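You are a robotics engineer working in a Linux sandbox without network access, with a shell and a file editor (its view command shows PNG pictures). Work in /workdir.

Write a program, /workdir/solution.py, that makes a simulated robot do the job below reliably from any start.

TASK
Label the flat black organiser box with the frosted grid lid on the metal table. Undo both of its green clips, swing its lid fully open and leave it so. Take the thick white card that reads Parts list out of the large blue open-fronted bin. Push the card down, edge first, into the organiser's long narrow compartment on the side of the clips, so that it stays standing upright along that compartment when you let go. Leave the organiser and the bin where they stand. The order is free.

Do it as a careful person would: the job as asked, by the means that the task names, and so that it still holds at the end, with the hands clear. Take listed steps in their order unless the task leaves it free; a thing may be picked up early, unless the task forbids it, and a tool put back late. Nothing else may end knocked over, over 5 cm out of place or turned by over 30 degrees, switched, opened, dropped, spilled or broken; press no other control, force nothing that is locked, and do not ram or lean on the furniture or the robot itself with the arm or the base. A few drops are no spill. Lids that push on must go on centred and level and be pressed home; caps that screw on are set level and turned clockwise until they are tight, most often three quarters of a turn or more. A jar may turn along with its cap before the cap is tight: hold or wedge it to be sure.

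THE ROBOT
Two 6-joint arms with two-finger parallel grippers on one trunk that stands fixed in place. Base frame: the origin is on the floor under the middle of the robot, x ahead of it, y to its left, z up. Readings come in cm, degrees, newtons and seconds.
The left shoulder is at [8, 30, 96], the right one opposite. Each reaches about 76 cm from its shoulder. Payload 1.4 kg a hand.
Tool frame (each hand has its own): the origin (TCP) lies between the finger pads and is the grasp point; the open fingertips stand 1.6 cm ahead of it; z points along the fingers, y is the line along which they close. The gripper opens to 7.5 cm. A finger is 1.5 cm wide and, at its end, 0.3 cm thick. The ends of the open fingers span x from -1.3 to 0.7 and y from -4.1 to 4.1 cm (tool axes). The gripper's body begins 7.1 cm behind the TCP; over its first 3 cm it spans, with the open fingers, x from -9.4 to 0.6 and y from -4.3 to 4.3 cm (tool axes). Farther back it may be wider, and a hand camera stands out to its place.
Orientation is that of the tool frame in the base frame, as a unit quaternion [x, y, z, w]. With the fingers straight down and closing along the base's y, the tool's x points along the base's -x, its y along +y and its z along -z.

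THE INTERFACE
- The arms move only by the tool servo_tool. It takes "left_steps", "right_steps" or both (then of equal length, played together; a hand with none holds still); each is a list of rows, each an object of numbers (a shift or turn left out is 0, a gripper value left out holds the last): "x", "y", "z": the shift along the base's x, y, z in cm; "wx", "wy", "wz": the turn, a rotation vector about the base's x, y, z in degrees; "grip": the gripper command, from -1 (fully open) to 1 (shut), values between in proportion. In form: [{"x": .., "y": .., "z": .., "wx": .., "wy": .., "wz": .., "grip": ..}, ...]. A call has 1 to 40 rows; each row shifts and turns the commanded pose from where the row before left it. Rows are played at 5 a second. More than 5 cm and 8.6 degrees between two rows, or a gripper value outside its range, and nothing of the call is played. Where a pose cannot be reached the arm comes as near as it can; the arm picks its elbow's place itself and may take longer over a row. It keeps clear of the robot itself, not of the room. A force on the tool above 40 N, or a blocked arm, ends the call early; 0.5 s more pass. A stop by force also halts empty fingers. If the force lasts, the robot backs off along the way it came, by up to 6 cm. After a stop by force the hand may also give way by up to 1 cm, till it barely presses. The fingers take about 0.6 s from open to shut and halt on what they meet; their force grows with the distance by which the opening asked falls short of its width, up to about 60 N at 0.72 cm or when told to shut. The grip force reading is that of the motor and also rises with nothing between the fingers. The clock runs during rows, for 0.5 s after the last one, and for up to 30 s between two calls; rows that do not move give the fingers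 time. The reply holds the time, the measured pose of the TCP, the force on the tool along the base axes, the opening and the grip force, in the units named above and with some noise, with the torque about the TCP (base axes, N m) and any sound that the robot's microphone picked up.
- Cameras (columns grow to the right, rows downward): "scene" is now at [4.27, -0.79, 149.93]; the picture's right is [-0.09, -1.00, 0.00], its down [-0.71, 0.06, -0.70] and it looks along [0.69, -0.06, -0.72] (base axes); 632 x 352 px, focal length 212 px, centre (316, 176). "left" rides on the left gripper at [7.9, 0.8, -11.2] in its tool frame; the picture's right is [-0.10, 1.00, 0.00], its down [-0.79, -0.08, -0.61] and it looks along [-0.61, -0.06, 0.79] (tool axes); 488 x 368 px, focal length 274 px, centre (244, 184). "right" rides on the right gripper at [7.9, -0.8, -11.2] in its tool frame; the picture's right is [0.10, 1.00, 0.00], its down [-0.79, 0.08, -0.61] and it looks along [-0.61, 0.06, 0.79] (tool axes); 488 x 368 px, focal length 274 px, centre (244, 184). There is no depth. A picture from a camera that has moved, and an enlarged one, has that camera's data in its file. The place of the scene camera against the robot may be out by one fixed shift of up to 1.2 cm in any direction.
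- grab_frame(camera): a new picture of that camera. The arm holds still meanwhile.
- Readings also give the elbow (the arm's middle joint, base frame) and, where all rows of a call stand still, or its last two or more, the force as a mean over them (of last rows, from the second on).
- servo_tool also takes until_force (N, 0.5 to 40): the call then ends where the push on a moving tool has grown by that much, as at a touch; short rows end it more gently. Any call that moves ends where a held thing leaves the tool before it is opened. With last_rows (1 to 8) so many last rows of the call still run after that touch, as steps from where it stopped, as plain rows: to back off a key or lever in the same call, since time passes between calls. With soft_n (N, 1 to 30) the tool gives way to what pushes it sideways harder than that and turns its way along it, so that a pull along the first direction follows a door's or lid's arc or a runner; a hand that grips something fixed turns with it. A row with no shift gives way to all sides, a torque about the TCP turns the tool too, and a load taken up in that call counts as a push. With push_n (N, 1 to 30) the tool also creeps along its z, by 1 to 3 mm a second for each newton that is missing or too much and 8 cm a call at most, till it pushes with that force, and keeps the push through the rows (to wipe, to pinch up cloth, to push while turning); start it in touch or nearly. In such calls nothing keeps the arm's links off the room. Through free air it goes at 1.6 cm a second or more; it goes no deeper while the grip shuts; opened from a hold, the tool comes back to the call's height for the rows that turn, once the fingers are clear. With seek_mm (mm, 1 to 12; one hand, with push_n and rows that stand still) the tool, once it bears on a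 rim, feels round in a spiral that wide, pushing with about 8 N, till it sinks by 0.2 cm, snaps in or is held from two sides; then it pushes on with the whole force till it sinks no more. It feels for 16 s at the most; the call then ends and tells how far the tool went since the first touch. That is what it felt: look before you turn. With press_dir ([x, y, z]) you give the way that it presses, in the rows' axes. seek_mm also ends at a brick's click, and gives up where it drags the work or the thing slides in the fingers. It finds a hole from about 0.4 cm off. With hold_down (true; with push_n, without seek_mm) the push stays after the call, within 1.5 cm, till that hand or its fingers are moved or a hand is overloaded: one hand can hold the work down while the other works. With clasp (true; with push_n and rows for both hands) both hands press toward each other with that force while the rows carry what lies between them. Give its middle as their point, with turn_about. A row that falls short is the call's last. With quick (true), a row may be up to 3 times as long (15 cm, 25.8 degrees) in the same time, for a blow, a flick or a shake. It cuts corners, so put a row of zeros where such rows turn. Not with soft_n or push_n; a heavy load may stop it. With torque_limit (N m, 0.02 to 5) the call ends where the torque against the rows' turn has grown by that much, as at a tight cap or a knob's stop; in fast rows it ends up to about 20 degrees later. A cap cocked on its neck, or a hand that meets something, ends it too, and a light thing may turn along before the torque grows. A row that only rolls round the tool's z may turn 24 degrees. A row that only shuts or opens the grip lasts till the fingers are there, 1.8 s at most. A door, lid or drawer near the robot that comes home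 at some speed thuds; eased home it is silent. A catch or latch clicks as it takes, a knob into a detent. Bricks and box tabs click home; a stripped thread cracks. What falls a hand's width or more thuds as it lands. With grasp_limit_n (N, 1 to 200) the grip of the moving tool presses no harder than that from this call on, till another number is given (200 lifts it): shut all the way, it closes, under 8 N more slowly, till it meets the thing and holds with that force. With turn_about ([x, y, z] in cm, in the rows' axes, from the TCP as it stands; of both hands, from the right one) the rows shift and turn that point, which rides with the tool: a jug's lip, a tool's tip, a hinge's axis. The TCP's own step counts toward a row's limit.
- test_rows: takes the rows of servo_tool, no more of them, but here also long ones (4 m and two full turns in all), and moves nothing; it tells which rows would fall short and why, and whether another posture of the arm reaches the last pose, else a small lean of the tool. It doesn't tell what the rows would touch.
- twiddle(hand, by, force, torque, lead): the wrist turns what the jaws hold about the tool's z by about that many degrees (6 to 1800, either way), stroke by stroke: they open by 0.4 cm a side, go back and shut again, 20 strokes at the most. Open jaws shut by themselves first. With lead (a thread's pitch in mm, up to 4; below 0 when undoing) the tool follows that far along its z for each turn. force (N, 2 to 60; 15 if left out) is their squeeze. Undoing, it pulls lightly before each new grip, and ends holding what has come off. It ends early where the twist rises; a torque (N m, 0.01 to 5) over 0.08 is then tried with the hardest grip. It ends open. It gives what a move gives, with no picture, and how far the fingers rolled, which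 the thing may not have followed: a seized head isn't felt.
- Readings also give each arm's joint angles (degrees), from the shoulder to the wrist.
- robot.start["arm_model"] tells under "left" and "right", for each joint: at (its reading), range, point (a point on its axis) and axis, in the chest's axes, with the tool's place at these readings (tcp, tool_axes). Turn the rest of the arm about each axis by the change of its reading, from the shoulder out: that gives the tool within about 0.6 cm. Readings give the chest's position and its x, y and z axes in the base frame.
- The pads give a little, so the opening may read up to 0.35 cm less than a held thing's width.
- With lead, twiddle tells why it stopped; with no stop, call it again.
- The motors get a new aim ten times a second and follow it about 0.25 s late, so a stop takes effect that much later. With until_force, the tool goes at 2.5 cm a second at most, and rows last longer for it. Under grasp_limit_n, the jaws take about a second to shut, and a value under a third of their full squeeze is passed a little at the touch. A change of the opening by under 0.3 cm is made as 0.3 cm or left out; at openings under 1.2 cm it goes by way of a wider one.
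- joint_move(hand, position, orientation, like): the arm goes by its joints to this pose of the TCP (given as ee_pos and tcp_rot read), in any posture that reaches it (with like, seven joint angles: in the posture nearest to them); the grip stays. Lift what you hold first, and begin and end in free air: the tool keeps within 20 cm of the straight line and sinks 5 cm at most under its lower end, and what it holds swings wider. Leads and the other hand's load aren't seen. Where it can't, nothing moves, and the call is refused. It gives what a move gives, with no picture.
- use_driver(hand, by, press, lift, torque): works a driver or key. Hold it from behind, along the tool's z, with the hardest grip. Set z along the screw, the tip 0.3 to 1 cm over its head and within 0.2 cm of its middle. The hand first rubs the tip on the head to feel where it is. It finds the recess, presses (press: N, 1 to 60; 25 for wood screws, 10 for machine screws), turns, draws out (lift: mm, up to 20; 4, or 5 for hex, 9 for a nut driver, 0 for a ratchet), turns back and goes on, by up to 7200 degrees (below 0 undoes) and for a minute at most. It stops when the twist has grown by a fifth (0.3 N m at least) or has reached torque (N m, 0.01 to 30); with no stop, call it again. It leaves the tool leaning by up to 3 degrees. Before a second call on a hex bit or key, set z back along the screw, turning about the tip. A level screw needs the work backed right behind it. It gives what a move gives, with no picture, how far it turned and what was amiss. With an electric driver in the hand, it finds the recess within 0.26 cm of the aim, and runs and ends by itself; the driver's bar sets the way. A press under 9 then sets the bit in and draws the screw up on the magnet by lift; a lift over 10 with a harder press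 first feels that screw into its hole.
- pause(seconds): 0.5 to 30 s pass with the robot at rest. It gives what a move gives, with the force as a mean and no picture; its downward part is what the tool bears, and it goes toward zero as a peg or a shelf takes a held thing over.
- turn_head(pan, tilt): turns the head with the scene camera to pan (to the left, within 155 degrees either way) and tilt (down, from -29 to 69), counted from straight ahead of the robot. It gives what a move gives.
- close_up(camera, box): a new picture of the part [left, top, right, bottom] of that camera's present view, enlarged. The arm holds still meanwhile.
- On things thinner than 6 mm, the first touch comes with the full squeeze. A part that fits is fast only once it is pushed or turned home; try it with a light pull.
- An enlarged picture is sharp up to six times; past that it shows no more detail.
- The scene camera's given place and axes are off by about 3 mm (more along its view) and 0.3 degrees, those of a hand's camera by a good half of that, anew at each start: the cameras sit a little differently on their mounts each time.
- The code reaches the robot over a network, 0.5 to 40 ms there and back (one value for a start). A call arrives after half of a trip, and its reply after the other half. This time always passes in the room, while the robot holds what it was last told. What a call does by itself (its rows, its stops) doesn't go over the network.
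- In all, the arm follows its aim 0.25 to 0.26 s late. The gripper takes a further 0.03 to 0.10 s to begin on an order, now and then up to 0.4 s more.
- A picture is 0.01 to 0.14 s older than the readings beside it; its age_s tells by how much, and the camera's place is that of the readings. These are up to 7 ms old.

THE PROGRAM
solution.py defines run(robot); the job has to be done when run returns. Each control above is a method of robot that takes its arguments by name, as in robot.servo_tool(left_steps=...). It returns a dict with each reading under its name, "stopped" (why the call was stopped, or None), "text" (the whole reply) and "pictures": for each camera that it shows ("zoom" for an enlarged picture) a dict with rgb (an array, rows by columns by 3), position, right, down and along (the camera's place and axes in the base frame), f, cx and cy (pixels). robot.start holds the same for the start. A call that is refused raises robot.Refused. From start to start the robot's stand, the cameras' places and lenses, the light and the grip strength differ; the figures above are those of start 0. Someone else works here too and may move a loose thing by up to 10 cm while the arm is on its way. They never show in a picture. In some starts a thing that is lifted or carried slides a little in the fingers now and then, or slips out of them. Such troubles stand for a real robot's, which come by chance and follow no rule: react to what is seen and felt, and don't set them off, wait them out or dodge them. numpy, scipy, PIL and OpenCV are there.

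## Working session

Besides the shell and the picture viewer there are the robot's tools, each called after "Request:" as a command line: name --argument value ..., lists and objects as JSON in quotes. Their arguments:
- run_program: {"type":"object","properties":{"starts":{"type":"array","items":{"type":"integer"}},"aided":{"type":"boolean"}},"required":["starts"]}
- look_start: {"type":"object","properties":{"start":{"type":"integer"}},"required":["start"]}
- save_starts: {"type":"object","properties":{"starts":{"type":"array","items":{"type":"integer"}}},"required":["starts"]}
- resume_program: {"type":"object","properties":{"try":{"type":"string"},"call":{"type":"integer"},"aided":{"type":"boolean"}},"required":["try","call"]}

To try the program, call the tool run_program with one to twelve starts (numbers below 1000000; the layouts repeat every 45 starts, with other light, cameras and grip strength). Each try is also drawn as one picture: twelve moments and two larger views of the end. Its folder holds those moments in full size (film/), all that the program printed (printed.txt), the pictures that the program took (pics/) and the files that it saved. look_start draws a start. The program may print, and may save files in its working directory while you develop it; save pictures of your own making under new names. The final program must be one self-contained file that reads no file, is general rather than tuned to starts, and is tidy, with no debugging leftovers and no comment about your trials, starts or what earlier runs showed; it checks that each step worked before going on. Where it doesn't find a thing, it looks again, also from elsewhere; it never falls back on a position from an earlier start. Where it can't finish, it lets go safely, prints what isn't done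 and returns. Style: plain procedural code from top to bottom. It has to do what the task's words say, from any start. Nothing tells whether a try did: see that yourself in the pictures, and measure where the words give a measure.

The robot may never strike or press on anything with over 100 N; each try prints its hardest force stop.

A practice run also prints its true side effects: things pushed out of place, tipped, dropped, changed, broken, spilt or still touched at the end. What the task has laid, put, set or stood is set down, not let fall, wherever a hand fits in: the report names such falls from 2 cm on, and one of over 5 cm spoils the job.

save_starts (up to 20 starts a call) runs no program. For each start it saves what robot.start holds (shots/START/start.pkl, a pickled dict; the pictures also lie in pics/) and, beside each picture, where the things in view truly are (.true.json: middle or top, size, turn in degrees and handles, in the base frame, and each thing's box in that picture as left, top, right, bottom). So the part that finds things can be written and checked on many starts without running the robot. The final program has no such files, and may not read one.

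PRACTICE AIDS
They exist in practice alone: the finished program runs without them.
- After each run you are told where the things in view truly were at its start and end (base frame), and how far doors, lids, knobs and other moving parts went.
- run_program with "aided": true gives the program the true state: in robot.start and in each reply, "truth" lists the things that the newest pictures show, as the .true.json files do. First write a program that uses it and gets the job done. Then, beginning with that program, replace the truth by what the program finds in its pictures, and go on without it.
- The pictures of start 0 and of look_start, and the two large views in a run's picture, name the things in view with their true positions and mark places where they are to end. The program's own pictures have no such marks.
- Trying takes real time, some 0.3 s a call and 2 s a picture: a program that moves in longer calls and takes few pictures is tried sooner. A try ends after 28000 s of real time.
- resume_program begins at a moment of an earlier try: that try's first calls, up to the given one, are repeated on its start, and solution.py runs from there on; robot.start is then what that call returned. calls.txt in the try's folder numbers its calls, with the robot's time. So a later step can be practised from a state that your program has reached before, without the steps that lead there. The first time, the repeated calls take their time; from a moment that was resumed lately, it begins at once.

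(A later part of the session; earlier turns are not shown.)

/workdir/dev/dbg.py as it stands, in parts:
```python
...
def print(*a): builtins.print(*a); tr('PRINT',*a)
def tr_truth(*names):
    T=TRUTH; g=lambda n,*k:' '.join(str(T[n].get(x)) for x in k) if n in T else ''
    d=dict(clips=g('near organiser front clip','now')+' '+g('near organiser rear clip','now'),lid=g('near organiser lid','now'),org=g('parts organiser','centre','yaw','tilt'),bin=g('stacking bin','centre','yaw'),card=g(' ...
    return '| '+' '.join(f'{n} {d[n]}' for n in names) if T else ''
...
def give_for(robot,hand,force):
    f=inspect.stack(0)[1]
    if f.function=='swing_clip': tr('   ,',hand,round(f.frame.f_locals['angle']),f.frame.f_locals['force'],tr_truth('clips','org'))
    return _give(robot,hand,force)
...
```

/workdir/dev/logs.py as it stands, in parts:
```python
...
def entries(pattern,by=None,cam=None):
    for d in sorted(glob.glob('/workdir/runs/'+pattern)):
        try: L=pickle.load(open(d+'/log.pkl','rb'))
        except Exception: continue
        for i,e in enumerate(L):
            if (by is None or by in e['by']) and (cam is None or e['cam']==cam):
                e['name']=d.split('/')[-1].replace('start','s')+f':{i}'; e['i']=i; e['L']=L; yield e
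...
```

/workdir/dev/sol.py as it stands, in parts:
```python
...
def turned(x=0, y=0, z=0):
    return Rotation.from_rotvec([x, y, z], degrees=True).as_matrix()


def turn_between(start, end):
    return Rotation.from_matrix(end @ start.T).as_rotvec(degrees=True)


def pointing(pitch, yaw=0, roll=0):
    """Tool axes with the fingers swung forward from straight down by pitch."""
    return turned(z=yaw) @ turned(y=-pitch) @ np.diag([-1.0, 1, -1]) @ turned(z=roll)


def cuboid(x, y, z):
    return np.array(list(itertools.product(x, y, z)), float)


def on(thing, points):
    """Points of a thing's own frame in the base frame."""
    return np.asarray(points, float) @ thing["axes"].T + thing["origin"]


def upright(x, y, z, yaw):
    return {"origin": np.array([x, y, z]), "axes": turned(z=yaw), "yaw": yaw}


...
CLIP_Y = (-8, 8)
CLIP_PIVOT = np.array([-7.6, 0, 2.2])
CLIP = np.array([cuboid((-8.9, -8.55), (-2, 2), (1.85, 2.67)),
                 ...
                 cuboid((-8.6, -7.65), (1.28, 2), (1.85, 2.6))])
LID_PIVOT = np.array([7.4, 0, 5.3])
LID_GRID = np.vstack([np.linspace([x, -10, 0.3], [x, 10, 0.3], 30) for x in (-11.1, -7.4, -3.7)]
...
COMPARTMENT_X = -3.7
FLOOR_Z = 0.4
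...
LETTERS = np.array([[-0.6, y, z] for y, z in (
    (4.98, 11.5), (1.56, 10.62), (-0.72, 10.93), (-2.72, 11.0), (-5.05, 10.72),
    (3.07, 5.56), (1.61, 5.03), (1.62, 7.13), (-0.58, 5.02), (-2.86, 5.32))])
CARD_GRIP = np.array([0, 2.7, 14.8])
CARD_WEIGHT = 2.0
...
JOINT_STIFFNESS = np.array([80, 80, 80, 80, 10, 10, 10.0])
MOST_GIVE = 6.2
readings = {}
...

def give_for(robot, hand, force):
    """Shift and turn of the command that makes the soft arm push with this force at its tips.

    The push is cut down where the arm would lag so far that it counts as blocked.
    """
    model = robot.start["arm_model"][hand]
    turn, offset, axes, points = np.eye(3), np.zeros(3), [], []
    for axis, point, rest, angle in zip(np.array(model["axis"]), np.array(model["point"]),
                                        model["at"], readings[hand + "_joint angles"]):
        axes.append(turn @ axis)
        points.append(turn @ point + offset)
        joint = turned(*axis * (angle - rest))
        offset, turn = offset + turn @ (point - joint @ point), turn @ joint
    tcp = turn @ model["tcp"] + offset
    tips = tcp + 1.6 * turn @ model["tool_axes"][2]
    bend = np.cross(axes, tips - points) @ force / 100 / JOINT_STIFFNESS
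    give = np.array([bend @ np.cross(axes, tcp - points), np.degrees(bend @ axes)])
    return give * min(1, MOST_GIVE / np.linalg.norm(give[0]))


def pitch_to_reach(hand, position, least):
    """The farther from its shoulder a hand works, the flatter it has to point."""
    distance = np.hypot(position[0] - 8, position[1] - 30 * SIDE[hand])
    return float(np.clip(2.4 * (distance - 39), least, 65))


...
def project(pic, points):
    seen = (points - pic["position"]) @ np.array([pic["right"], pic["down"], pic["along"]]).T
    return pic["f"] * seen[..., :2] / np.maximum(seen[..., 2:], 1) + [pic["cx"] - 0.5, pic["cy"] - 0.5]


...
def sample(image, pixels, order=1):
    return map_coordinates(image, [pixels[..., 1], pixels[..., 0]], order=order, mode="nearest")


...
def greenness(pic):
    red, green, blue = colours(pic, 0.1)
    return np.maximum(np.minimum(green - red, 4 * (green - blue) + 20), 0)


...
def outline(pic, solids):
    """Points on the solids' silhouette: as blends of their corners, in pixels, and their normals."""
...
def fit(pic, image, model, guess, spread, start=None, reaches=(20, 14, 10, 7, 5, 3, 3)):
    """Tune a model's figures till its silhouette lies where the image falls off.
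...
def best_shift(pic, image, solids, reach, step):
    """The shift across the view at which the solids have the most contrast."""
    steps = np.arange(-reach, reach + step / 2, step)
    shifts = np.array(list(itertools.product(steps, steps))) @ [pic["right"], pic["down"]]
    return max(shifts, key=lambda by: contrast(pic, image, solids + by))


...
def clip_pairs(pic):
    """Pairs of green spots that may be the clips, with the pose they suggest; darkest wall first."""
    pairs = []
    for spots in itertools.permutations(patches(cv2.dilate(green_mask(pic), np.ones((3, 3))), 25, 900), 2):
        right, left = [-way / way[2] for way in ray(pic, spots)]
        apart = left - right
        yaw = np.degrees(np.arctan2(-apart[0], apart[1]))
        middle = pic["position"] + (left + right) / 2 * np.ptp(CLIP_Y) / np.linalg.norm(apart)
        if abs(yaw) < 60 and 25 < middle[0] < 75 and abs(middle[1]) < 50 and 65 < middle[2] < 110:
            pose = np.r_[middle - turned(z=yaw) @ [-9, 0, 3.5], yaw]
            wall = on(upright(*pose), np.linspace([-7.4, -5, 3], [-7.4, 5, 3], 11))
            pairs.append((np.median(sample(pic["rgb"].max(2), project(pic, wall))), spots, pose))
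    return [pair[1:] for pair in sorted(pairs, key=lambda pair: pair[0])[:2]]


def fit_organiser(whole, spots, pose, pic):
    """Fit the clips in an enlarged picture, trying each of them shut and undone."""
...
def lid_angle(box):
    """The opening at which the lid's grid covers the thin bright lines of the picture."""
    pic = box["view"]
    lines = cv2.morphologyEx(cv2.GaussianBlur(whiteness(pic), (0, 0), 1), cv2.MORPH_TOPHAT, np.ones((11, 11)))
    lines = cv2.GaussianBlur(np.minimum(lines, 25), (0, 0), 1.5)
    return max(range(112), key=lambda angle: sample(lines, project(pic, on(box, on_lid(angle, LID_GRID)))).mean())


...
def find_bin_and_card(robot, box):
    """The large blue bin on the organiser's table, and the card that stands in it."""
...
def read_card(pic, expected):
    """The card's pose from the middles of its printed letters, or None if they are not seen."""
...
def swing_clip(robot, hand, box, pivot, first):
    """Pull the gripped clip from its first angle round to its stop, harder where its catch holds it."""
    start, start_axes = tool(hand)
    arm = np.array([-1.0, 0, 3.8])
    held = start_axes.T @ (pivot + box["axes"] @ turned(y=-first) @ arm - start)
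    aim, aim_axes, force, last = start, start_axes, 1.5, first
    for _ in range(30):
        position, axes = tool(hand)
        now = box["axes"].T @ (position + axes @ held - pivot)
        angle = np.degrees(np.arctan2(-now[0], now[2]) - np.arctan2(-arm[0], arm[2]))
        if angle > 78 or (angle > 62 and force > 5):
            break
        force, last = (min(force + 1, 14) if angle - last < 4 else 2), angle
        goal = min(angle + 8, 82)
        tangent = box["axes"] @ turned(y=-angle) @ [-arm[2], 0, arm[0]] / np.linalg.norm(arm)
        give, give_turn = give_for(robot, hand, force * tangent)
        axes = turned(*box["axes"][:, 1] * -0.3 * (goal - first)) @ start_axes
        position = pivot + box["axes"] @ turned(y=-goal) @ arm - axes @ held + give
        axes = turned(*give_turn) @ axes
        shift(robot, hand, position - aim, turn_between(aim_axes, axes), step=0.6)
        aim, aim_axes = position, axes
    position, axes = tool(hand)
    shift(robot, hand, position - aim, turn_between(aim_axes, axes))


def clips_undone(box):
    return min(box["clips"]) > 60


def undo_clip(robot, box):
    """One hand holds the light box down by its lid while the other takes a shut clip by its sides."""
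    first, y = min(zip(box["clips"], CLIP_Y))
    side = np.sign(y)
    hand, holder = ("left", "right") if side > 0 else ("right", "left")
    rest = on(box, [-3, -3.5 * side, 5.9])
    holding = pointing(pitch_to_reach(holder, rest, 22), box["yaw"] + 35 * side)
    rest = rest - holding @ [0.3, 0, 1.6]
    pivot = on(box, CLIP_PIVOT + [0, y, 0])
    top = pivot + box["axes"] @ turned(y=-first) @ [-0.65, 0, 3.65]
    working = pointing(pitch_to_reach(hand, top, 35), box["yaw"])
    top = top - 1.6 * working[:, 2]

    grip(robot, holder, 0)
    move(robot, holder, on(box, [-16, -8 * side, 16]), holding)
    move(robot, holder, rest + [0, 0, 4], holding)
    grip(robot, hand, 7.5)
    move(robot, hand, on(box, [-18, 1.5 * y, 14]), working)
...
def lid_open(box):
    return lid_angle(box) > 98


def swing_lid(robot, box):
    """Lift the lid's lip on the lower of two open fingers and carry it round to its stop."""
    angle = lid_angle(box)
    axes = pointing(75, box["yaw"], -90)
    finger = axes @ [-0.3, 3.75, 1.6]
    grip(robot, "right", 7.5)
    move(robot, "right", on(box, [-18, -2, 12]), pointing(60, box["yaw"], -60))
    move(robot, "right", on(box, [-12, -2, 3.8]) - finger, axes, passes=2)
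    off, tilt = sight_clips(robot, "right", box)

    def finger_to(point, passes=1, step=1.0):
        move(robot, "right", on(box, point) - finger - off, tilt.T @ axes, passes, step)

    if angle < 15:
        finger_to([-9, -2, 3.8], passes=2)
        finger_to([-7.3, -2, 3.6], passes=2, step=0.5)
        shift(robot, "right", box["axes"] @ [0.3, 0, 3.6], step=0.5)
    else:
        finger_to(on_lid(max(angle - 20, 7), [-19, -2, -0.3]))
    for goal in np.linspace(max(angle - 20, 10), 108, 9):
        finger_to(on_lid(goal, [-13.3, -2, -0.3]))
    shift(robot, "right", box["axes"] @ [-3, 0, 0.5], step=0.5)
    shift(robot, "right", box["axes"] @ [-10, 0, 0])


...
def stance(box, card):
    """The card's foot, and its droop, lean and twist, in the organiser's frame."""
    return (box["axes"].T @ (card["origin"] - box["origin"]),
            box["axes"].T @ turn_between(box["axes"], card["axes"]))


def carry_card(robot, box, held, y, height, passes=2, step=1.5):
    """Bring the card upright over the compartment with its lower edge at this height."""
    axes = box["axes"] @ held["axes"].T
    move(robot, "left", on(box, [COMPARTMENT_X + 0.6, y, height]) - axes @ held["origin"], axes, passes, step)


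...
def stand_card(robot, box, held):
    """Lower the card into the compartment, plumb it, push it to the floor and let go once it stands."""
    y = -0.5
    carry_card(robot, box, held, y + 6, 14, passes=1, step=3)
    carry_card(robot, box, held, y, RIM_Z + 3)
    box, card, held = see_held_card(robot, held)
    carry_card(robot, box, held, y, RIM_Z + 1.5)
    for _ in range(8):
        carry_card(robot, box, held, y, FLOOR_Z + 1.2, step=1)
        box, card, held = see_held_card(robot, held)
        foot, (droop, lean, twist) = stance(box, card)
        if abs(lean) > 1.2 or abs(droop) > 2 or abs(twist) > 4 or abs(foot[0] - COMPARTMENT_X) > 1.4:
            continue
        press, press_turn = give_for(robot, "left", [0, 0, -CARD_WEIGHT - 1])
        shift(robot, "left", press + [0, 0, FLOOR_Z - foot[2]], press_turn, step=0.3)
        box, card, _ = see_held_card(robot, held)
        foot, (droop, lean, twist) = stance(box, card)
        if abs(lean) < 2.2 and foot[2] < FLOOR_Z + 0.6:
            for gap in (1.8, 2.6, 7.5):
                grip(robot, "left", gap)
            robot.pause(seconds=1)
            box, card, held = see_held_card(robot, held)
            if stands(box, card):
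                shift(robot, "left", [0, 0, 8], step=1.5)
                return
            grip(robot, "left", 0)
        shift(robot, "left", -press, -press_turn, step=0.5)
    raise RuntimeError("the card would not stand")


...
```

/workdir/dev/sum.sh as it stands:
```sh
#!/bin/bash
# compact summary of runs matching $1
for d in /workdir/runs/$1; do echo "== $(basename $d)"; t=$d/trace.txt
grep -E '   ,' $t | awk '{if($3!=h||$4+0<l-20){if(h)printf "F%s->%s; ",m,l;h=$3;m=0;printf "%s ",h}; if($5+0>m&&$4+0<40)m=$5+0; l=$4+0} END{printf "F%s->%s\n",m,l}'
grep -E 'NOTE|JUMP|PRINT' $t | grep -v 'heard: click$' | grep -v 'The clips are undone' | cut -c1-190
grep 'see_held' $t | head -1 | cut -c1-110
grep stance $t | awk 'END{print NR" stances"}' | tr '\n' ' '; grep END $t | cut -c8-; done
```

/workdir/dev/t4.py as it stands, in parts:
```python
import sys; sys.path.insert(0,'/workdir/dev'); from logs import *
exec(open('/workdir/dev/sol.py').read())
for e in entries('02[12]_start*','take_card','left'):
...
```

Request:
resume_program --try "025_start16" --call 38

```text
start 16: the program ran to its end; ended at 43 s after 5 calls; force stops 0; side effects: organiser lid is still touched; organiser clip is still touched; picture: runs/026_start16/film.png
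truly, at the start (base frame, cm): near organiser front clip middle [45.7, -23.0, 89.3], turned to 0.0 degrees (shut 0.0, open 75.0); near organiser rear clip middle [45.7, -7.0, 89.3], turned to 0.0 degrees (shut 0.0, open 75.0); near organiser lid middle [53.6, -15.0, 90.4], turned to -0.0 degrees (shut 0.0, open 105.0); parts manual middle [56.0, 8.9, 93.6], turned -90.0 degrees; parts organiser middle [54.0, -15.0, 87.5], turned 0.0 degrees; stacking bin middle [56.0, 17.0, 91.2], turned -90.0 degrees; front pull cord middle [73.7, -22.5, 86.1]; lid pull block middle [78.5, -21.2, 86.8], turned -90.0 degrees; cabinet latch middle [42.6, 54.7, 59.5], turned to -0.0 degrees (shut 0.0, open 90.0); rear pull cord middle [80.5, -21.0, 86.2]; control cabinet door middle [43.0, 32.1, 47.0], turned to 0.0 degrees (shut 0.0, open 115.0)
truly, at the end (base frame, cm): near organiser front clip middle [45.5, -23.0, 89.2], turned to 4.7 degrees (shut 0.0, open 75.0); near organiser rear clip middle [45.7, -7.0, 89.3], turned to 0.0 degrees (shut 0.0, open 75.0); near organiser lid middle [53.6, -15.0, 90.4], turned to -0.0 degrees (shut 0.0, open 105.0); parts manual middle [56.0, 8.9, 93.6], turned -90.0 degrees; near organiser compartment top [50.3, -15.0, 85.4], turned 0.0 degrees; parts organiser middle [54.0, -15.0, 87.5], turned 0.0 degrees; front pull cord middle [73.7, -22.5, 86.1]; stacking bin middle [56.0, 17.0, 91.2], turned -90.0 degrees; lid pull block middle [78.5, -21.2, 86.8], turned -90.0 degrees; rear pull cord middle [80.5, -21.0, 86.2]; batter tub middle [85.8, 3.7, 89.5], turned -90.0 degrees; paper towel middle [90.4, -16.9, 85.1], its own corners [[71.0, -3.4, 85.2], [71.0, -30.4, 85.1], [109.9, -30.3, 85.0], [109.6, -3.4, 85.4]], 100% lying open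; waffle iron lid middle [84.5, -39.6, 92.5], turned to -0.0 degrees (shut 0.0, open 100.0); waffle iron middle [84.9, -39.6, 87.7], turned -90.0 degrees; browning dial middle [85.5, -39.6, 95.4], turned to 0.0 degrees (shut 0.0, open 240.0)
truly, parts that move: near organiser front clip turns from 0 (shut) to 75 (open) degrees: 0 at the start, 0 to 4.7 on the way, 4.7 at the end; near organiser rear clip turns from 0 (shut) to 75 (open) degrees: 0 at the start, 0 to 0 on the way, 0 at the end; near organiser lid turns from 0 (shut) to 105 (open) degrees: -0 at the start, -0 to -0 on the way, -0 at the end; cabinet latch turns from 0 (shut) to 90 (open) degrees: -0 at the start, -0 to -0 on the way, -0 at the end; control cabinet door turns from 0 (shut) to 115 (open) degrees: 0 at the start, 0 to 0 on the way, 0 at the end; waffle iron lid turns from 0 (shut) to 100 (open) degrees: -0 at the start, -0 to -0 on the way, -0 at the end; browning dial turns from 0 (shut) to 240 (open) degrees: 0 at the start, 0 to 0 on the way, 0 at the end
left [ 51.8 -11.7  93.2] [-16.6 -51.3 -31.8] [-2.5, 2.9, 9.1] [0.01, 0.01, -0.06] 0.0 40.9 [43.8, 44.4, 0.0, 67.9, 14.8, 96.9, 6.0]
right [ 44.8 -22.8  92.1] [  1.6 -40.4   0.1] [2.3, -0.2, 12.0] [-0.01, -0.07, -0.07] 3.98 12.2 [12.1, 3.9, 0.0, 121.0, 15.1, 96.3, 9.7]
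```

View /workdir/runs/026_start16/stall.png

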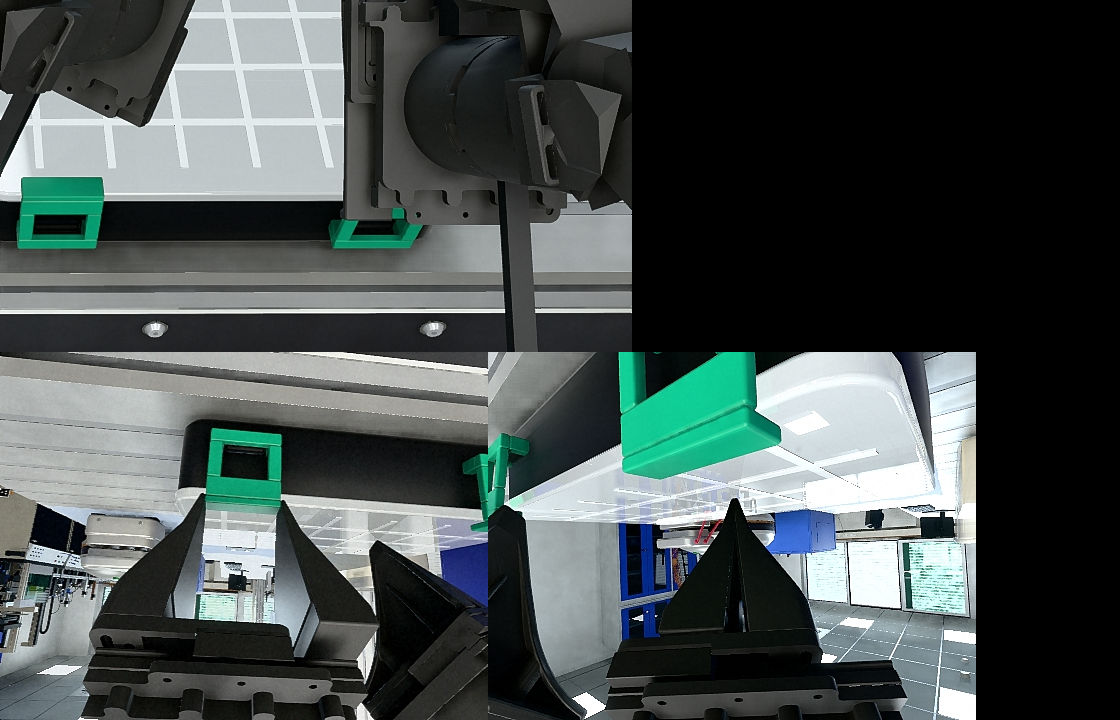

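```bash
cd /workdir; python - <<'E'
s=open('dev/sol.py').read()
a=s.index('def give_for'); b=s.index('def pitch_to_reach')
s=s[:a]+'''def posture(model, angles):
    """The tool's place and axes at these joint angles, and each joint's axis and a point on it."""
    turn, offset, axes, points = np.eye(3), np.zeros(3), [], []
    for axis, point, rest, angle in zip(np.array(model["axis"]), np.array(model["point"]), model["at"], angles):
        axes.append(turn @ axis)
        points.append(turn @ point + offset)
        joint = turned(*axis * (angle - rest))
        offset, turn = offset + turn @ (point - joint @ point), turn @ joint
    return turn @ model["tcp"] + offset, turn @ np.transpose(model["tool_axes"]), axes, points


def give_for(robot, hand, force):
    """Shift and turn of the command that make the soft arm push with this force at its tips.

    The push is cut down where the arm would lag so far that it counts as blocked.
    """
    model, angles = robot.start["arm_model"][hand], readings[hand + "_joint angles"]
    position, axes, joint_axes, joint_points = posture(model, angles)
    levers = np.cross(joint_axes, position + 1.6 * axes[:, 2] - joint_points)
    bend = levers @ force / 100 / JOINT_STIFFNESS
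    bend *= min(1, MOST_GIVE / np.linalg.norm(bend @ levers))
    bent, bent_axes, _, _ = posture(model, angles + np.degrees(bend))
    return bent - position, turn_between(axes, bent_axes)


'''+s[b:]
s=s.replace('MOST_GIVE = 6.2','MOST_GIVE = 6.5')
open('dev/sol.py','w').write(s)
d=open('dev/dbg.py').read()
d=d.replace("tr_truth('clips','org'))","tr_truth('clips','org'),readings[hand+'_force'])")
open('dev/dbg.py','w').write(d)
E
cat > dev/t6.py <<'E'
import sys; sys.path.insert(0,'/workdir/dev'); from logs import *
exec(open('/workdir/dev/sol.py').read())
np.set_printoptions(precision=2,suppress=True,linewidth=170)
class R: start=pickle.load(open('/workdir/shots/0/start.pkl','rb'))
readings['right_joint angles']=[12.1, 3.9, 0.0, 121.0, 15.1, 96.3, 9.7]
p,a,_,_=posture(R.start['arm_model']['right'],readings['right_joint angles']); print(p+[0,0,96],turn_between(pointing(0),a))
for F in (3,6,10,14): print(F,give_for(R,'right',F*np.array([-.93,0,-.37])))
E
python dev/t6.py; cat dev/sol.py dev/dbg.py > solution.py
```

```text
[ 44.78 -22.79  92.07] [  1.62 -40.38   0.11]
3 (array([-2.17, -0.21, -1.65]), array([-0.77,  5.61,  0.47]))
6 (array([-4.44, -0.45, -3.07]), array([-1.52, 11.23,  0.9 ]))
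10 (array([-5.  , -0.51, -3.38]), array([-1.69, 12.56,  1.  ]))
14 (array([-5.  , -0.51, -3.38]), array([-1.69, 12.56,  1.  ]))
```

Request:
run_program --starts '[16,6]' --aided true

```text
start 16: the program ran to its end; ended at 182 s after 152 calls; force stops 0; side effects: none; picture: runs/027_start16/film.png
truly, at the start (base frame, cm): near organiser front clip middle [45.7, -23.0, 89.3], turned to 0.0 degrees (shut 0.0, open 75.0); near organiser rear clip middle [45.7, -7.0, 89.3], turned to 0.0 degrees (shut 0.0, open 75.0); near organiser lid middle [53.6, -15.0, 90.4], turned to -0.0 degrees (shut 0.0, open 105.0); parts manual middle [56.0, 8.9, 93.6], turned -90.0 degrees; parts organiser middle [54.0, -15.0, 87.5], turned 0.0 degrees; stacking bin middle [56.0, 17.0, 91.2], turned -90.0 degrees; front pull cord middle [73.7, -22.5, 86.1]; lid pull block middle [78.5, -21.2, 86.8], turned -90.0 degrees; cabinet latch middle [42.6, 54.7, 59.5], turned to -0.0 degrees (shut 0.0, open 90.0); rear pull cord middle [80.5, -21.0, 86.2]; control cabinet door middle [43.0, 32.1, 47.0], turned to 0.0 degrees (shut 0.0, open 115.0)
truly, at the end (base frame, cm): near organiser front clip middle [45.3, -23.1, 87.0], turned to 75.0 degrees (shut 0.0, open 75.0); near organiser rear clip middle [45.0, -7.1, 87.0], turned to 75.0 degrees (shut 0.0, open 75.0); near organiser lid middle [64.5, -14.7, 97.8], turned to 105.0 degrees (shut 0.0, open 105.0); parts manual middle [50.6, -15.0, 93.6], turned -179.0 degrees; near organiser compartment top [51.3, -15.0, 85.4], turned 1.0 degrees; stacking bin middle [56.0, 17.0, 91.2], turned -90.0 degrees; parts organiser middle [54.9, -14.9, 87.5], turned 1.0 degrees
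truly, parts that move: near organiser front clip turns from 0 (shut) to 75 (open) degrees: 0 at the start, 0 to 75 on the way, 75 at the end; near organiser rear clip turns from 0 (shut) to 75 (open) degrees: 0 at the start, 0 to 75 on the way, 75 at the end; near organiser lid turns from 0 (shut) to 105 (open) degrees: -0 at the start, -0 to 105 on the way, 105 at the end; cabinet latch turns from 0 (shut) to 90 (open) degrees: -0 at the start, -0 to -0 on the way, -0 at the end; control cabinet door turns from 0 (shut) to 115 (open) degrees: 0 at the start, 0 to 0 on the way, 0 at the end; waffle iron lid turns from 0 (shut) to 100 (open) degrees: -0 at the start, -0 to -0 on the way, -0 at the end; browning dial turns from 0 (shut) to 240 (open) degrees: 0 at the start, 0 to 0 on the way, 0 at the end
The clips are undone, the lid is open and the card stands in the organiser.

start 6: the program ran to its end; ended at 179 s after 146 calls; force stops 0; side effects: none; picture: runs/027_start6/film.png
truly, at the start (base frame, cm): near organiser front clip middle [45.7, -23.0, 89.3], turned to 0.0 degrees (shut 0.0, open 75.0); near organiser rear clip middle [45.7, -7.0, 89.3], turned to 0.0 degrees (shut 0.0, open 75.0); near organiser lid middle [53.6, -15.0, 90.4], turned to -0.0 degrees (shut 0.0, open 105.0); parts manual middle [56.0, 8.9, 93.6], turned -90.0 degrees; parts organiser middle [54.0, -15.0, 87.5], turned 0.0 degrees; stacking bin middle [56.0, 17.0, 91.2], turned -90.0 degrees; front pull cord middle [73.7, -22.5, 86.1]; cabinet latch middle [42.6, 54.7, 59.5], turned to -0.0 degrees (shut 0.0, open 90.0); lid pull block middle [78.5, -21.2, 86.8], turned -90.0 degrees; rear pull cord middle [80.5, -21.0, 86.2]; control cabinet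 door middle [43.0, 32.1, 47.0], turned to 0.0 degrees (shut 0.0, open 115.0)
truly, at the end (base frame, cm): near organiser front clip middle [44.4, -23.2, 87.4], turned to 66.3 degrees (shut 0.0, open 75.0); near organiser rear clip middle [44.7, -7.2, 87.0], turned to 75.0 degrees (shut 0.0, open 75.0); near organiser lid middle [63.9, -15.5, 97.8], turned to 105.0 degrees (shut 0.0, open 105.0); parts manual middle [50.3, -15.3, 93.6], turned 179.0 degrees; near organiser compartment top [50.7, -15.3, 85.4], turned -1.0 degrees; stacking bin middle [56.0, 17.0, 91.2], turned -90.0 degrees; parts organiser middle [54.4, -15.3, 87.5], turned -1.0 degrees
truly, parts that move: near organiser front clip turns from 0 (shut) to 75 (open) degrees: 0 at the start, 0 to 66.3 on the way, 66.3 at the end; near organiser rear clip turns from 0 (shut) to 75 (open) degrees: 0 at the start, 0 to 75 on the way, 75 at the end; near organiser lid turns from 0 (shut) to 105 (open) degrees: -0 at the start, -0 to 105 on the way, 105 at the end; cabinet latch turns from 0 (shut) to 90 (open) degrees: -0 at the start, -0 to -0 on the way, -0 at the end; control cabinet door turns from 0 (shut) to 115 (open) degrees: 0 at the start, 0 to 0 on the way, 0 at the end; waffle iron lid turns from 0 (shut) to 100 (open) degrees: -0 at the start, -0 to -0 on the way, -0 at the end; browning dial turns from 0 (shut) to 240 (open) degrees: 0 at the start, 0 to 0 on the way, 0 at the end
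Looking again: the right hand was stopped: stopped in row 4 (right hand): the held thing left the tool; the commanded pose is now the measured one
The clips are undone, the lid is open and the card stands in the organiser.
```

```bash
cd /workdir; dev/sum.sh '027_*'; for s in 16 6; do grep -E '   ,' runs/027_start$s/trace.txt | awk '{printf " %s/%s,%s/F%s%s%s",$4,$8,$9,$5,$16,$18}'; echo; grep -E 'find_org' runs/027_start$s/trace.txt | cut -d'|' -f2;  grep stance runs/027_start$s/trace.txt; done
```

```text
== 027_start16
right F5.5->75; left F4->77
  161 see_held_card moved in hand [-0.6   0.89 -0.86] [-1.47  3.7  -1.58]
4 stances ND | org [54.9, -14.9, 87.5] 1.0 0 clips 75.0 75.0 lid 105.0 bin [56.0, 17.0, 91.2] -90.0 card [50.6, -15.0, 93.6] -179.0 0 [85.4, 101.9]
== 027_start6
left F5->78; right F3.5->58
   82 NOTE ['swing_clip'] stopped in row 4 (right hand): the held thing left the tool; the commanded pose is now the measured one
   89 PRINT Looking again: the right hand was stopped: stopped in row 4 (right hand): the held thing left the tool; the commanded pose is now the measured one
  155 see_held_card moved in hand [-0.18  1.13 -1.75] [-1.51  7.48 -2.54]
5 stances ND | org [54.4, -15.3, 87.5] -1.0 0 clips 66.3 75.0 lid 105.0 bin [56.0, 17.0, 91.2] -90.0 card [50.3, -15.3, 93.6] 179.0 0 [85.4, 101.9]
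 -1/0.1,0.0/F2.5[-2.6,2.9] 2/1.7,0.0/F3.5[4.4,4.8] 4/2.8,0.0/F4.5[4.1,6.2] 5/3.4,0.0/F5.5[2.2,4.0] 10/7.2,0.0/F2[5.5,7.8] 11/10.0,0.0/F3[2.3,6.3] 12/10.3,0.0/F4[2.6,7.5] 25/23.4,0.0/F2[1.0,4.6] 58/57.4,0.0/F2[1.9,0.4] 75/75.0,0.0/F2[2.8,3.4] 0/75.0,0.0/F2.5[-3.2,0.2] 7/75.0,2.3/F2[7.6,4.0] 10/75.0,5.0/F3[6.6,3.2] 12/75.0,6.3/F4[5.7,4.6] 42/75.0,36.9/F2[-2.5,0.8] 66/75.0,66.1/F2[1.5,1.9] 74/75.0,75.0/F2[-1.2,4.1] 75/75.0,75.0/F3[-2.8,5.3] 76/75.0,75.0/F4[-3.7,6.4] 77/75.0,75.0/F5[-4.8,6.7] 77/75.0,75.0/F6[-4.4,7.4]
 org [54.0, -15.0, 87.5] 0.0 0 clips 0.0 0.0 lid -0.0
 org [54.3, -14.9, 87.5] 1.0 0 clips 75.0 0.0 lid -0.0
 org [54.4, -14.9, 87.5] 0.0 0 clips 75.0 75.0 lid -0.0
 org [54.9, -14.9, 87.5] 1.0 0 clips 75.0 75.0 lid 105.0
 org [54.9, -14.9, 87.5] 1.0 0 clips 75.0 75.0 lid 105.0
  165 stance [-3.14 -0.58  1.31] [ 0.02  0.24 -0.25] | card [51.5, -15.4, 95.2] -179.0 0 [86.9, 103.5]
  169 stance [-4.02 -0.13  0.02] [ 0.9   1.45 -0.31] | card [50.9, -15.1, 93.8] -179.0 2 [85.4, 102.2]
  172 stance [-3.95 -0.22 -0.34] [-0.02  0.34 -0.42] | card [50.6, -15.0, 93.6] -179.0 0 [85.4, 101.9]
  182 stance [-4.   -0.2  -0.18] [-0.21 -0.28 -0.27] | card [50.6, -15.0, 93.6] -179.0 0 [85.4, 101.9]
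 0/0.0,0.2/F2.5[-1.6,1.8] 7/0.0,2.2/F2[5.1,4.3] 9/0.0,4.4/F3[4.9,5.2] 12/0.0,6.0/F4[6.0,6.6] 16/0.0,8.8/F5[4.8,5.6] 52/0.0,46.4/F2[0.4,2.1] 75/0.0,75.0/F2[2.9,3.1] 78/0.0,75.0/F3[-2.9,7.0] 1/0.1,75.0/F2.5[-1.9,1.5] 4/2.5,75.0/F3.5[-1.5,0.1] 30/23.6,75.0/F2[5.8,3.9] 58/50.0,75.0/F2[6.6,-0.5]
 org [54.0, -15.0, 87.5] 0.0 0 clips 0.0 0.0 lid -0.0
 org [54.3, -15.3, 87.5] -1.0 0 clips 0.0 75.0 lid -0.0
 org [54.4, -15.3, 87.5] -1.0 0 clips 66.0 75.0 lid -0.0
 org [54.4, -15.3, 87.5] -1.0 0 clips 66.2 75.0 lid 105.0
 org [54.4, -15.3, 87.5] -1.0 0 clips 66.3 75.0 lid 105.0
  160 stance [-3.13 -0.11  0.74] [ 2.55 -0.33 -0.92] | card [50.8, -15.6, 94.7] 178.0 3 [86.1, 103.3]
  162 stance [-3.11 -0.49  1.63] [-0.04  0.23  0.23] | card [51.0, -15.7, 95.5] 180.0 1 [87.2, 103.7]
  166 stance [-3.71 -0.12 -0.1 ] [0.42 1.12 0.01] | card [50.5, -15.3, 93.8] 179.0 2 [85.4, 102.1]
  169 stance [-3.71 -0.15 -0.27] [-0.04 -0.28  0.22] | card [50.3, -15.3, 93.6] 179.0 0 [85.4, 101.9]
  179 stance [-3.68 -0.18 -0.29] [-0.27 -0.34  0.09] | card [50.3, -15.3, 93.6] 179.0 0 [85.4, 101.9]
```

```bash
cd /workdir; cat > dev/cal.py <<'E'
import sys; sys.path.insert(0,'/workdir/dev'); from logs import *
exec(open('/workdir/dev/sol.py').read())
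np.set_printoptions(precision=2,suppress=True,linewidth=170)
names='x0 x1 zb0 zb1 zt0 zt1 zt2 xh yo yi xe ze px pz xb'.split()
th0=np.array([-8.9,-8.55,1.85,2.67,4.8,5.93,6.28,-7.7,2,1.28,-7.65,2.6,-7.6,2.2,-8.55])
def shape(t):
    x0,x1,zb0,zb1,zt0,zt1,zt2,xh,yo,yi,xe,ze,px,pz,xb=t
    return np.array([cuboid((x0,xb),(-yo,yo),(zb0,zb1)),cuboid((x0,x1),(-yo,yo),(zt0,zt1+.02)),cuboid((x0,xh),(-yo,yo),(zt1,zt2)),
      cuboid((x0,x1),(-yo,-yi),(zb1-.05,zt0+.1)),cuboid((x0,x1),(yi,yo),(zb1-.05,zt0+.1)),cuboid((x0,xe),(-yo,-yi),(zb0,ze)),cuboid((x0,xe),(yi,yo),(zb0,ze))]),np.array([px,0,pz])
def solids(t,d,n):
    C,P=shape(t); S=on(d['box'],np.concatenate([(C-P)@turned(y=-a).T+P+[0,y,0] for a,y in zip(d['ang'],CLIP_Y)]))
    return (S-d['c'])@turned(*n[3:]).T+d['c']+n[:3]
D=[]
for e in entries('02[1257]_start*'):
    if e['i']<3 or e['cam']=='scene' or 'take_card' in e['by'] or 'find_bin_and_card' in e['by'] or 'see_held_card' in e['by']: continue
    T=e['truth']; o=T['parts organiser']; ang=[T['near organiser front clip']['now'],T['near organiser rear clip']['now']]
    key=(e['name'].split(':')[0],e['cam'],tuple(np.round(ang,-1)))
    if any(d['key']==key for d in D): continue
    d=dict(key=key,pic=e['pic'],im=greenness(e['pic']),box=upright(o['centre'][0],o['centre'][1],85,o['yaw']),ang=ang,zoom=e['cam']=='zoom')
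    d['c']=on(d['box'],[-8.5,0,4]); d['sp']=np.array([.8,.8,.8,.3,.3,1]) if d['zoom'] else np.array([1.5,1.5,1.5,4,4,4])
    n=np.r_[best_shift(d['pic'],d['im'],solids(th0,d,np.zeros(6)),3.6,.3),0,0,0]
    d['n'],sh=fit(d['pic'],d['im'],lambda n:solids(th0,d,n),np.zeros(6),d['sp'],n)
    if sh>.7: D.append(d)
print(len(D)); th=th0.copy()
for it in range(6):
    H=np.eye(len(th))/.5**2; g=H@(th-th0); tot=[]
    for d in D:
        d['n'],sh=fit(d['pic'],d['im'],lambda n:solids(th,d,n),np.zeros(6),d['sp'],d['n'],reaches=(4,3)); tot.append(sh)
        bl,px,nm=outline(d['pic'],solids(th,d,d['n'])); off=np.arange(-4,4.1,.25)
        fall=-4*gaussian_filter1d(sample(d['im'],px[:,None]+off[:,None]*nm[:,None]),3,axis=1,order=1,mode='nearest')
        ed=px+off[np.argmax(fall*np.exp(-.5*(off/4)**2),1),None]*nm; ok=fall.max(1)>4
        f=lambda v:((project(d['pic'],bl@solids(v[:-6],d,v[-6:]).reshape(-1,3))-ed)*nm).sum(1)[ok]
        v=np.r_[th,d['n']]; r=f(v); J=np.array([f(v+q)-r for q in .01*np.eye(len(v))])/.01; W=J*.25/(1+(r/1.5)**2)
        A=W@J.T; b=W@r; A[-6:,-6:]+=np.diag(1/d['sp']**2); b[-6:]+=d['n']/d['sp']**2
        K=A[:-6,-6:]@np.linalg.inv(A[-6:,-6:]); H+=A[:-6,:-6]-K@A[-6:,:-6]; g+=b[:-6]-K@b[-6:]
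    th-=np.linalg.solve(H,g); print(np.mean(tot).round(3),dict(zip(names,th.round(2).tolist())),np.mean([d['n'] for d in D if d['zoom']],0))
E
time python dev/cal.py
```

```text
81
0.976 {'x0': -9.03, 'x1': -8.73, 'zb0': 2.23, 'zb1': 3.01, 'zt0': 5.2, 'zt1': 6.38, 'zt2': 6.66, 'xh': -7.81, 'yo': 2.0, 'yi': 1.29, 'xe': -7.8, 'ze': 2.98, 'px': -7.86, 'pz': 2.6, 'xb': -8.66} [-0.25 -0.05  0.59 -0.03 -0.    0.09]
0.935 {'x0': -9.05, 'x1': -8.77, 'zb0': 2.25, 'zb1': 3.0, 'zt0': 5.21, 'zt1': 6.42, 'zt2': 6.66, 'xh': -7.8, 'yo': 2.0, 'yi': 1.29, 'xe': -7.81, 'ze': 2.99, 'px': -7.88, 'pz': 2.62, 'xb': -8.65} [-0.13 -0.04  0.21 -0.02 -0.    0.1 ]
0.964 {'x0': -9.05, 'x1': -8.77, 'zb0': 2.24, 'zb1': 2.99, 'zt0': 5.2, 'zt1': 6.46, 'zt2': 6.64, 'xh': -7.78, 'yo': 2.0, 'yi': 1.29, 'xe': -7.81, 'ze': 2.98, 'px': -7.88, 'pz': 2.61, 'xb': -8.65} [-0.13 -0.04  0.2  -0.02  0.    0.11]
0.975 {'x0': -9.05, 'x1': -8.77, 'zb0': 2.23, 'zb1': 2.98, 'zt0': 5.19, 'zt1': 6.53, 'zt2': 6.62, 'xh': -7.75, 'yo': 2.0, 'yi': 1.29, 'xe': -7.8, 'ze': 2.97, 'px': -7.88, 'pz': 2.6, 'xb': -8.66} [-0.14 -0.04  0.21 -0.02 -0.01  0.1 ]
0.97 {'x0': -9.04, 'x1': -8.76, 'zb0': 2.22, 'zb1': 2.96, 'zt0': 5.18, 'zt1': 6.57, 'zt2': 6.6, 'xh': -7.74, 'yo': 2.0, 'yi': 1.29, 'xe': -7.79, 'ze': 2.96, 'px': -7.88, 'pz': 2.58, 'xb': -8.65} [-0.14 -0.04  0.2  -0.02 -0.02  0.12]
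0.971 {'x0': -9.04, 'x1': -8.76, 'zb0': 2.22, 'zb1': 2.96, 'zt0': 5.17, 'zt1': 6.59, 'zt2': 6.6, 'xh': -7.74, 'yo': 2.0, 'yi': 1.29, 'xe': -7.79, 'ze': 2.95, 'px': -7.88, 'pz': 2.58, 'xb': -8.65} [-0.12 -0.04  0.19 -0.03 -0.03  0.11]
real	0m28.543s
user	0m28.348s
sys	0m0.344s
```

```bash
cd /workdir; cp dev/sol.py dev/sol_027.py; python - <<'E'
s=open('dev/sol.py').read()
a=s.index('CLIP_PIVOT = '); b=s.index('LID_PIVOT = ')
s=s[:a]+'''CLIP_PIVOT = np.array([-7.8, 0, 2.5])
CLIP = np.array([cuboid((-8.95, -8.57), (-2, 2), (2.13, 2.87)),
                 cuboid((-8.95, -8.67), (-2, 2), (5.1, 6.4)),
                 cuboid((-8.95, -7.67), (-2, 2), (6.35, 6.53)),
                 cuboid((-8.95, -8.67), (-2, -1.29), (2.8, 5.2)),
                 cuboid((-8.95, -8.67), (1.29, 2), (2.8, 5.2)),
                 cuboid((-8.7, -7.7), (-2, -1.29), (2.13, 2.87)),
                 cuboid((-8.7, -7.7), (1.29, 2), (2.13, 2.87))])
'''+s[b:]
open('dev/sol.py','w').write(s)
E
cat > dev/t7.py <<'E'
import sys; sys.path.insert(0,'/workdir/dev'); from logs import *
from multiprocessing import Pool
exec(open(sys.argv[1]).read())
np.set_printoptions(precision=2,suppress=True,linewidth=170)
class R:
    def close_up(s,**k): return {'pictures':{'zoom':s.pic}}
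def one(run):
    A=[];C=[];B=[];Ld=[];P=[]
    for e in entries(run,cam='zoom'):
        T=e['truth']; o=T['parts organiser']; m=T['parts manual']; tb=upright(*o['centre'][:2],85,o['yaw'])
        if 'see_organiser' in e['by']:
            whole=e['L'][e['i']-1]['pic']; b=fit_organiser(whole,*clip_pairs(whole)[0],e['pic'])
            ang=np.array([T['near organiser front clip']['now'],T['near organiser rear clip']['now']])
            A+=[(t,x-t) for t,x in zip(ang,b['clips'])]; P.append(np.r_[b['origin']-tb['origin'],b['yaw']-o['yaw']])
            if 'see_held_card' not in e['by']:
                Ld.append((T['near organiser lid']['now'],lid_angle(b)))
                if m['centre'][1]<0:
                    c=read_card(b['view'],{"origin": on(b, [COMPARTMENT_X, 0, FLOOR_Z]), "axes": b["axes"]}); f,t=stance(b,c)
                    C.append(np.r_[f-tb['axes'].T@(np.r_[m['centre'][:2],85.4]-tb['origin']),t])
        else:
            r=R(); r.pic=e['pic']; bn,c=find_bin_and_card(r,b); d=b['origin']-tb['origin']
            B.append(np.r_[bn['origin'][:2]-d[:2]-T['stacking bin']['centre'][:2],c['origin'][:2]-d[:2]-m['centre'][:2]])
    return A,C,B,Ld,[p-np.mean(P,0) for p in P],[np.mean(P,0)]
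import os
runs=[os.path.basename(d) for d in glob.glob('/workdir/runs/'+sys.argv[2])]
with Pool(8) as p: Rr=p.map(one,runs)
A,C,B,Ld,P,M=[np.array([x for r in Rr for x in r[i]]) for i in range(6)]
for nm,k in(('shut',A[:,0]<10),('open',A[:,0]>50)): print(nm,A[k,1].mean().round(1),A[k,1].std().round(1),A[k,1].min().round(1),A[k,1].max().round(1))
print('pose scatter',P.std(0),abs(P).max(0),'mean',M.mean(0)); print('card',C.mean(0),C.std(0)); print('bin',B.mean(0),B.std(0)); print('lid',sorted(set((Ld[:,1]-Ld[:,0]).round())))
E
nproc; export OMP_NUM_THREADS=1; python dev/t7.py dev/sol_027.py '02[1257]_start*'; python dev/t7.py dev/sol.py '02[1257]_start*'
```

```text
2
shut -0.1 0.4 -0.7 0.8
open 0.1 1.3 -8.6 1.6
pose scatter [0.06 0.03 0.08 0.21] [0.17 0.12 0.24 0.66] mean [-0.31 -0.02  0.73  0.15]
card [ 0.33 -0.11 -0.62 -0.21 -0.17 -0.3 ] [0.04 0.04 0.06 0.15 0.14 0.29]
bin [ 0.02 -0.05 -0.31 -0.15] [0.13 0.05 0.2  0.15]
lid [np.float64(-67.0), np.float64(-3.0), np.float64(-2.0), np.float64(-1.0), np.float64(0.0), np.float64(1.0), np.float64(2.0)]
shut 0.3 0.5 -0.7 1.3
open 0.2 0.5 -3.0 1.4
pose scatter [0.05 0.02 0.05 0.19] [0.16 0.14 0.21 0.75] mean [-0.25 -0.01  0.39  0.15]
card [ 0.26 -0.11 -0.25 -0.21 -0.17 -0.25] [0.04 0.05 0.06 0.15 0.14 0.29]
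bin [0.2  0.06 0.06 0.02] [0.11 0.22 0.27 0.14]
lid [np.float64(1.0), np.float64(2.0), np.float64(3.0)]
```

```bash
cd /workdir; python - <<'E'
import numpy as np
s=open('dev/sol.py').read()
L=np.array([(4.98, 11.5), (1.56, 10.62), (-0.72, 10.93), (-2.72, 11.0), (-5.05, 10.72),(3.07, 5.56), (1.61, 5.03), (1.62, 7.13), (-0.58, 5.02), (-2.86, 5.32)])
L=L.mean(0)+0.995*(L-L.mean(0))+[-0.05,0]
f=lambda M:', '.join(f'({y:.2f}, {z:.2f})' for y,z in M)
a=s.index('    (4.98, 11.5)'); b=s.index('CARD_GRIP =')
s=s[:a]+'    '+f(L[:5])+',\n    '+f(L[5:])+')])\n'+s[b:]
def rep(x,y):
    global s
    assert s.count(x)==1,(x,s.count(x)); s=s.replace(x,y)
rep('arm = np.array([-1.0, 0, 3.8])','arm = np.array([-0.85, 0, 3.75])')
rep('[-0.65, 0, 3.65]','[-0.5, 0, 3.55]')
rep('on(box, [-3, -3.5 * side, 5.9])','on(box, [-3, -3.5 * side, 6.1])')
rep('on(box, [-12, -2, 3.8])','on(box, [-12, -2, 4.1])')
rep('finger_to([-9, -2, 3.8]','finger_to([-9.2, -2, 4.1]')
rep('finger_to([-7.3, -2, 3.6]','finger_to([-7.5, -2, 3.9]')
rep('max(angle - 20, 10), 108, 9','max(angle - 20, 10), 107, 9')
rep('lid_angle(box) > 98','lid_angle(box) > 101')
rep('min(box["clips"]) > 60','min(box["clips"]) > 67')
rep('FLOOR_Z + 1.2, step=1)','FLOOR_Z + 1.5, step=1)')
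rep('[0, 0, -CARD_WEIGHT - 1]','[0, 0, -CARD_WEIGHT]')
rep('foot[2] < FLOOR_Z + 0.6','foot[2] < FLOOR_Z + 0.5')
rep('COMPARTMENT_X + 0.6, y','COMPARTMENT_X + 0.5, y')
rep('[-9, 0, 3.5], yaw]','[-9.2, 0, 3.8], yaw]')
open('dev/sol.py','w').write(s)
E
export OMP_NUM_THREADS=1; python dev/t7.py dev/sol.py '02[27]_start*' | grep -E 'card|lid'; cat dev/sol.py dev/dbg.py > solution.py; sed -n '/^def take_card/,/^# --.*the job/p' dev/sol.py | head -0
```

```text
card [ 0.06  0.    0.02 -0.18 -0.2  -0.3 ] [0.04 0.02 0.06 0.16 0.12 0.33]
lid [np.float64(1.0), np.float64(2.0)]
```

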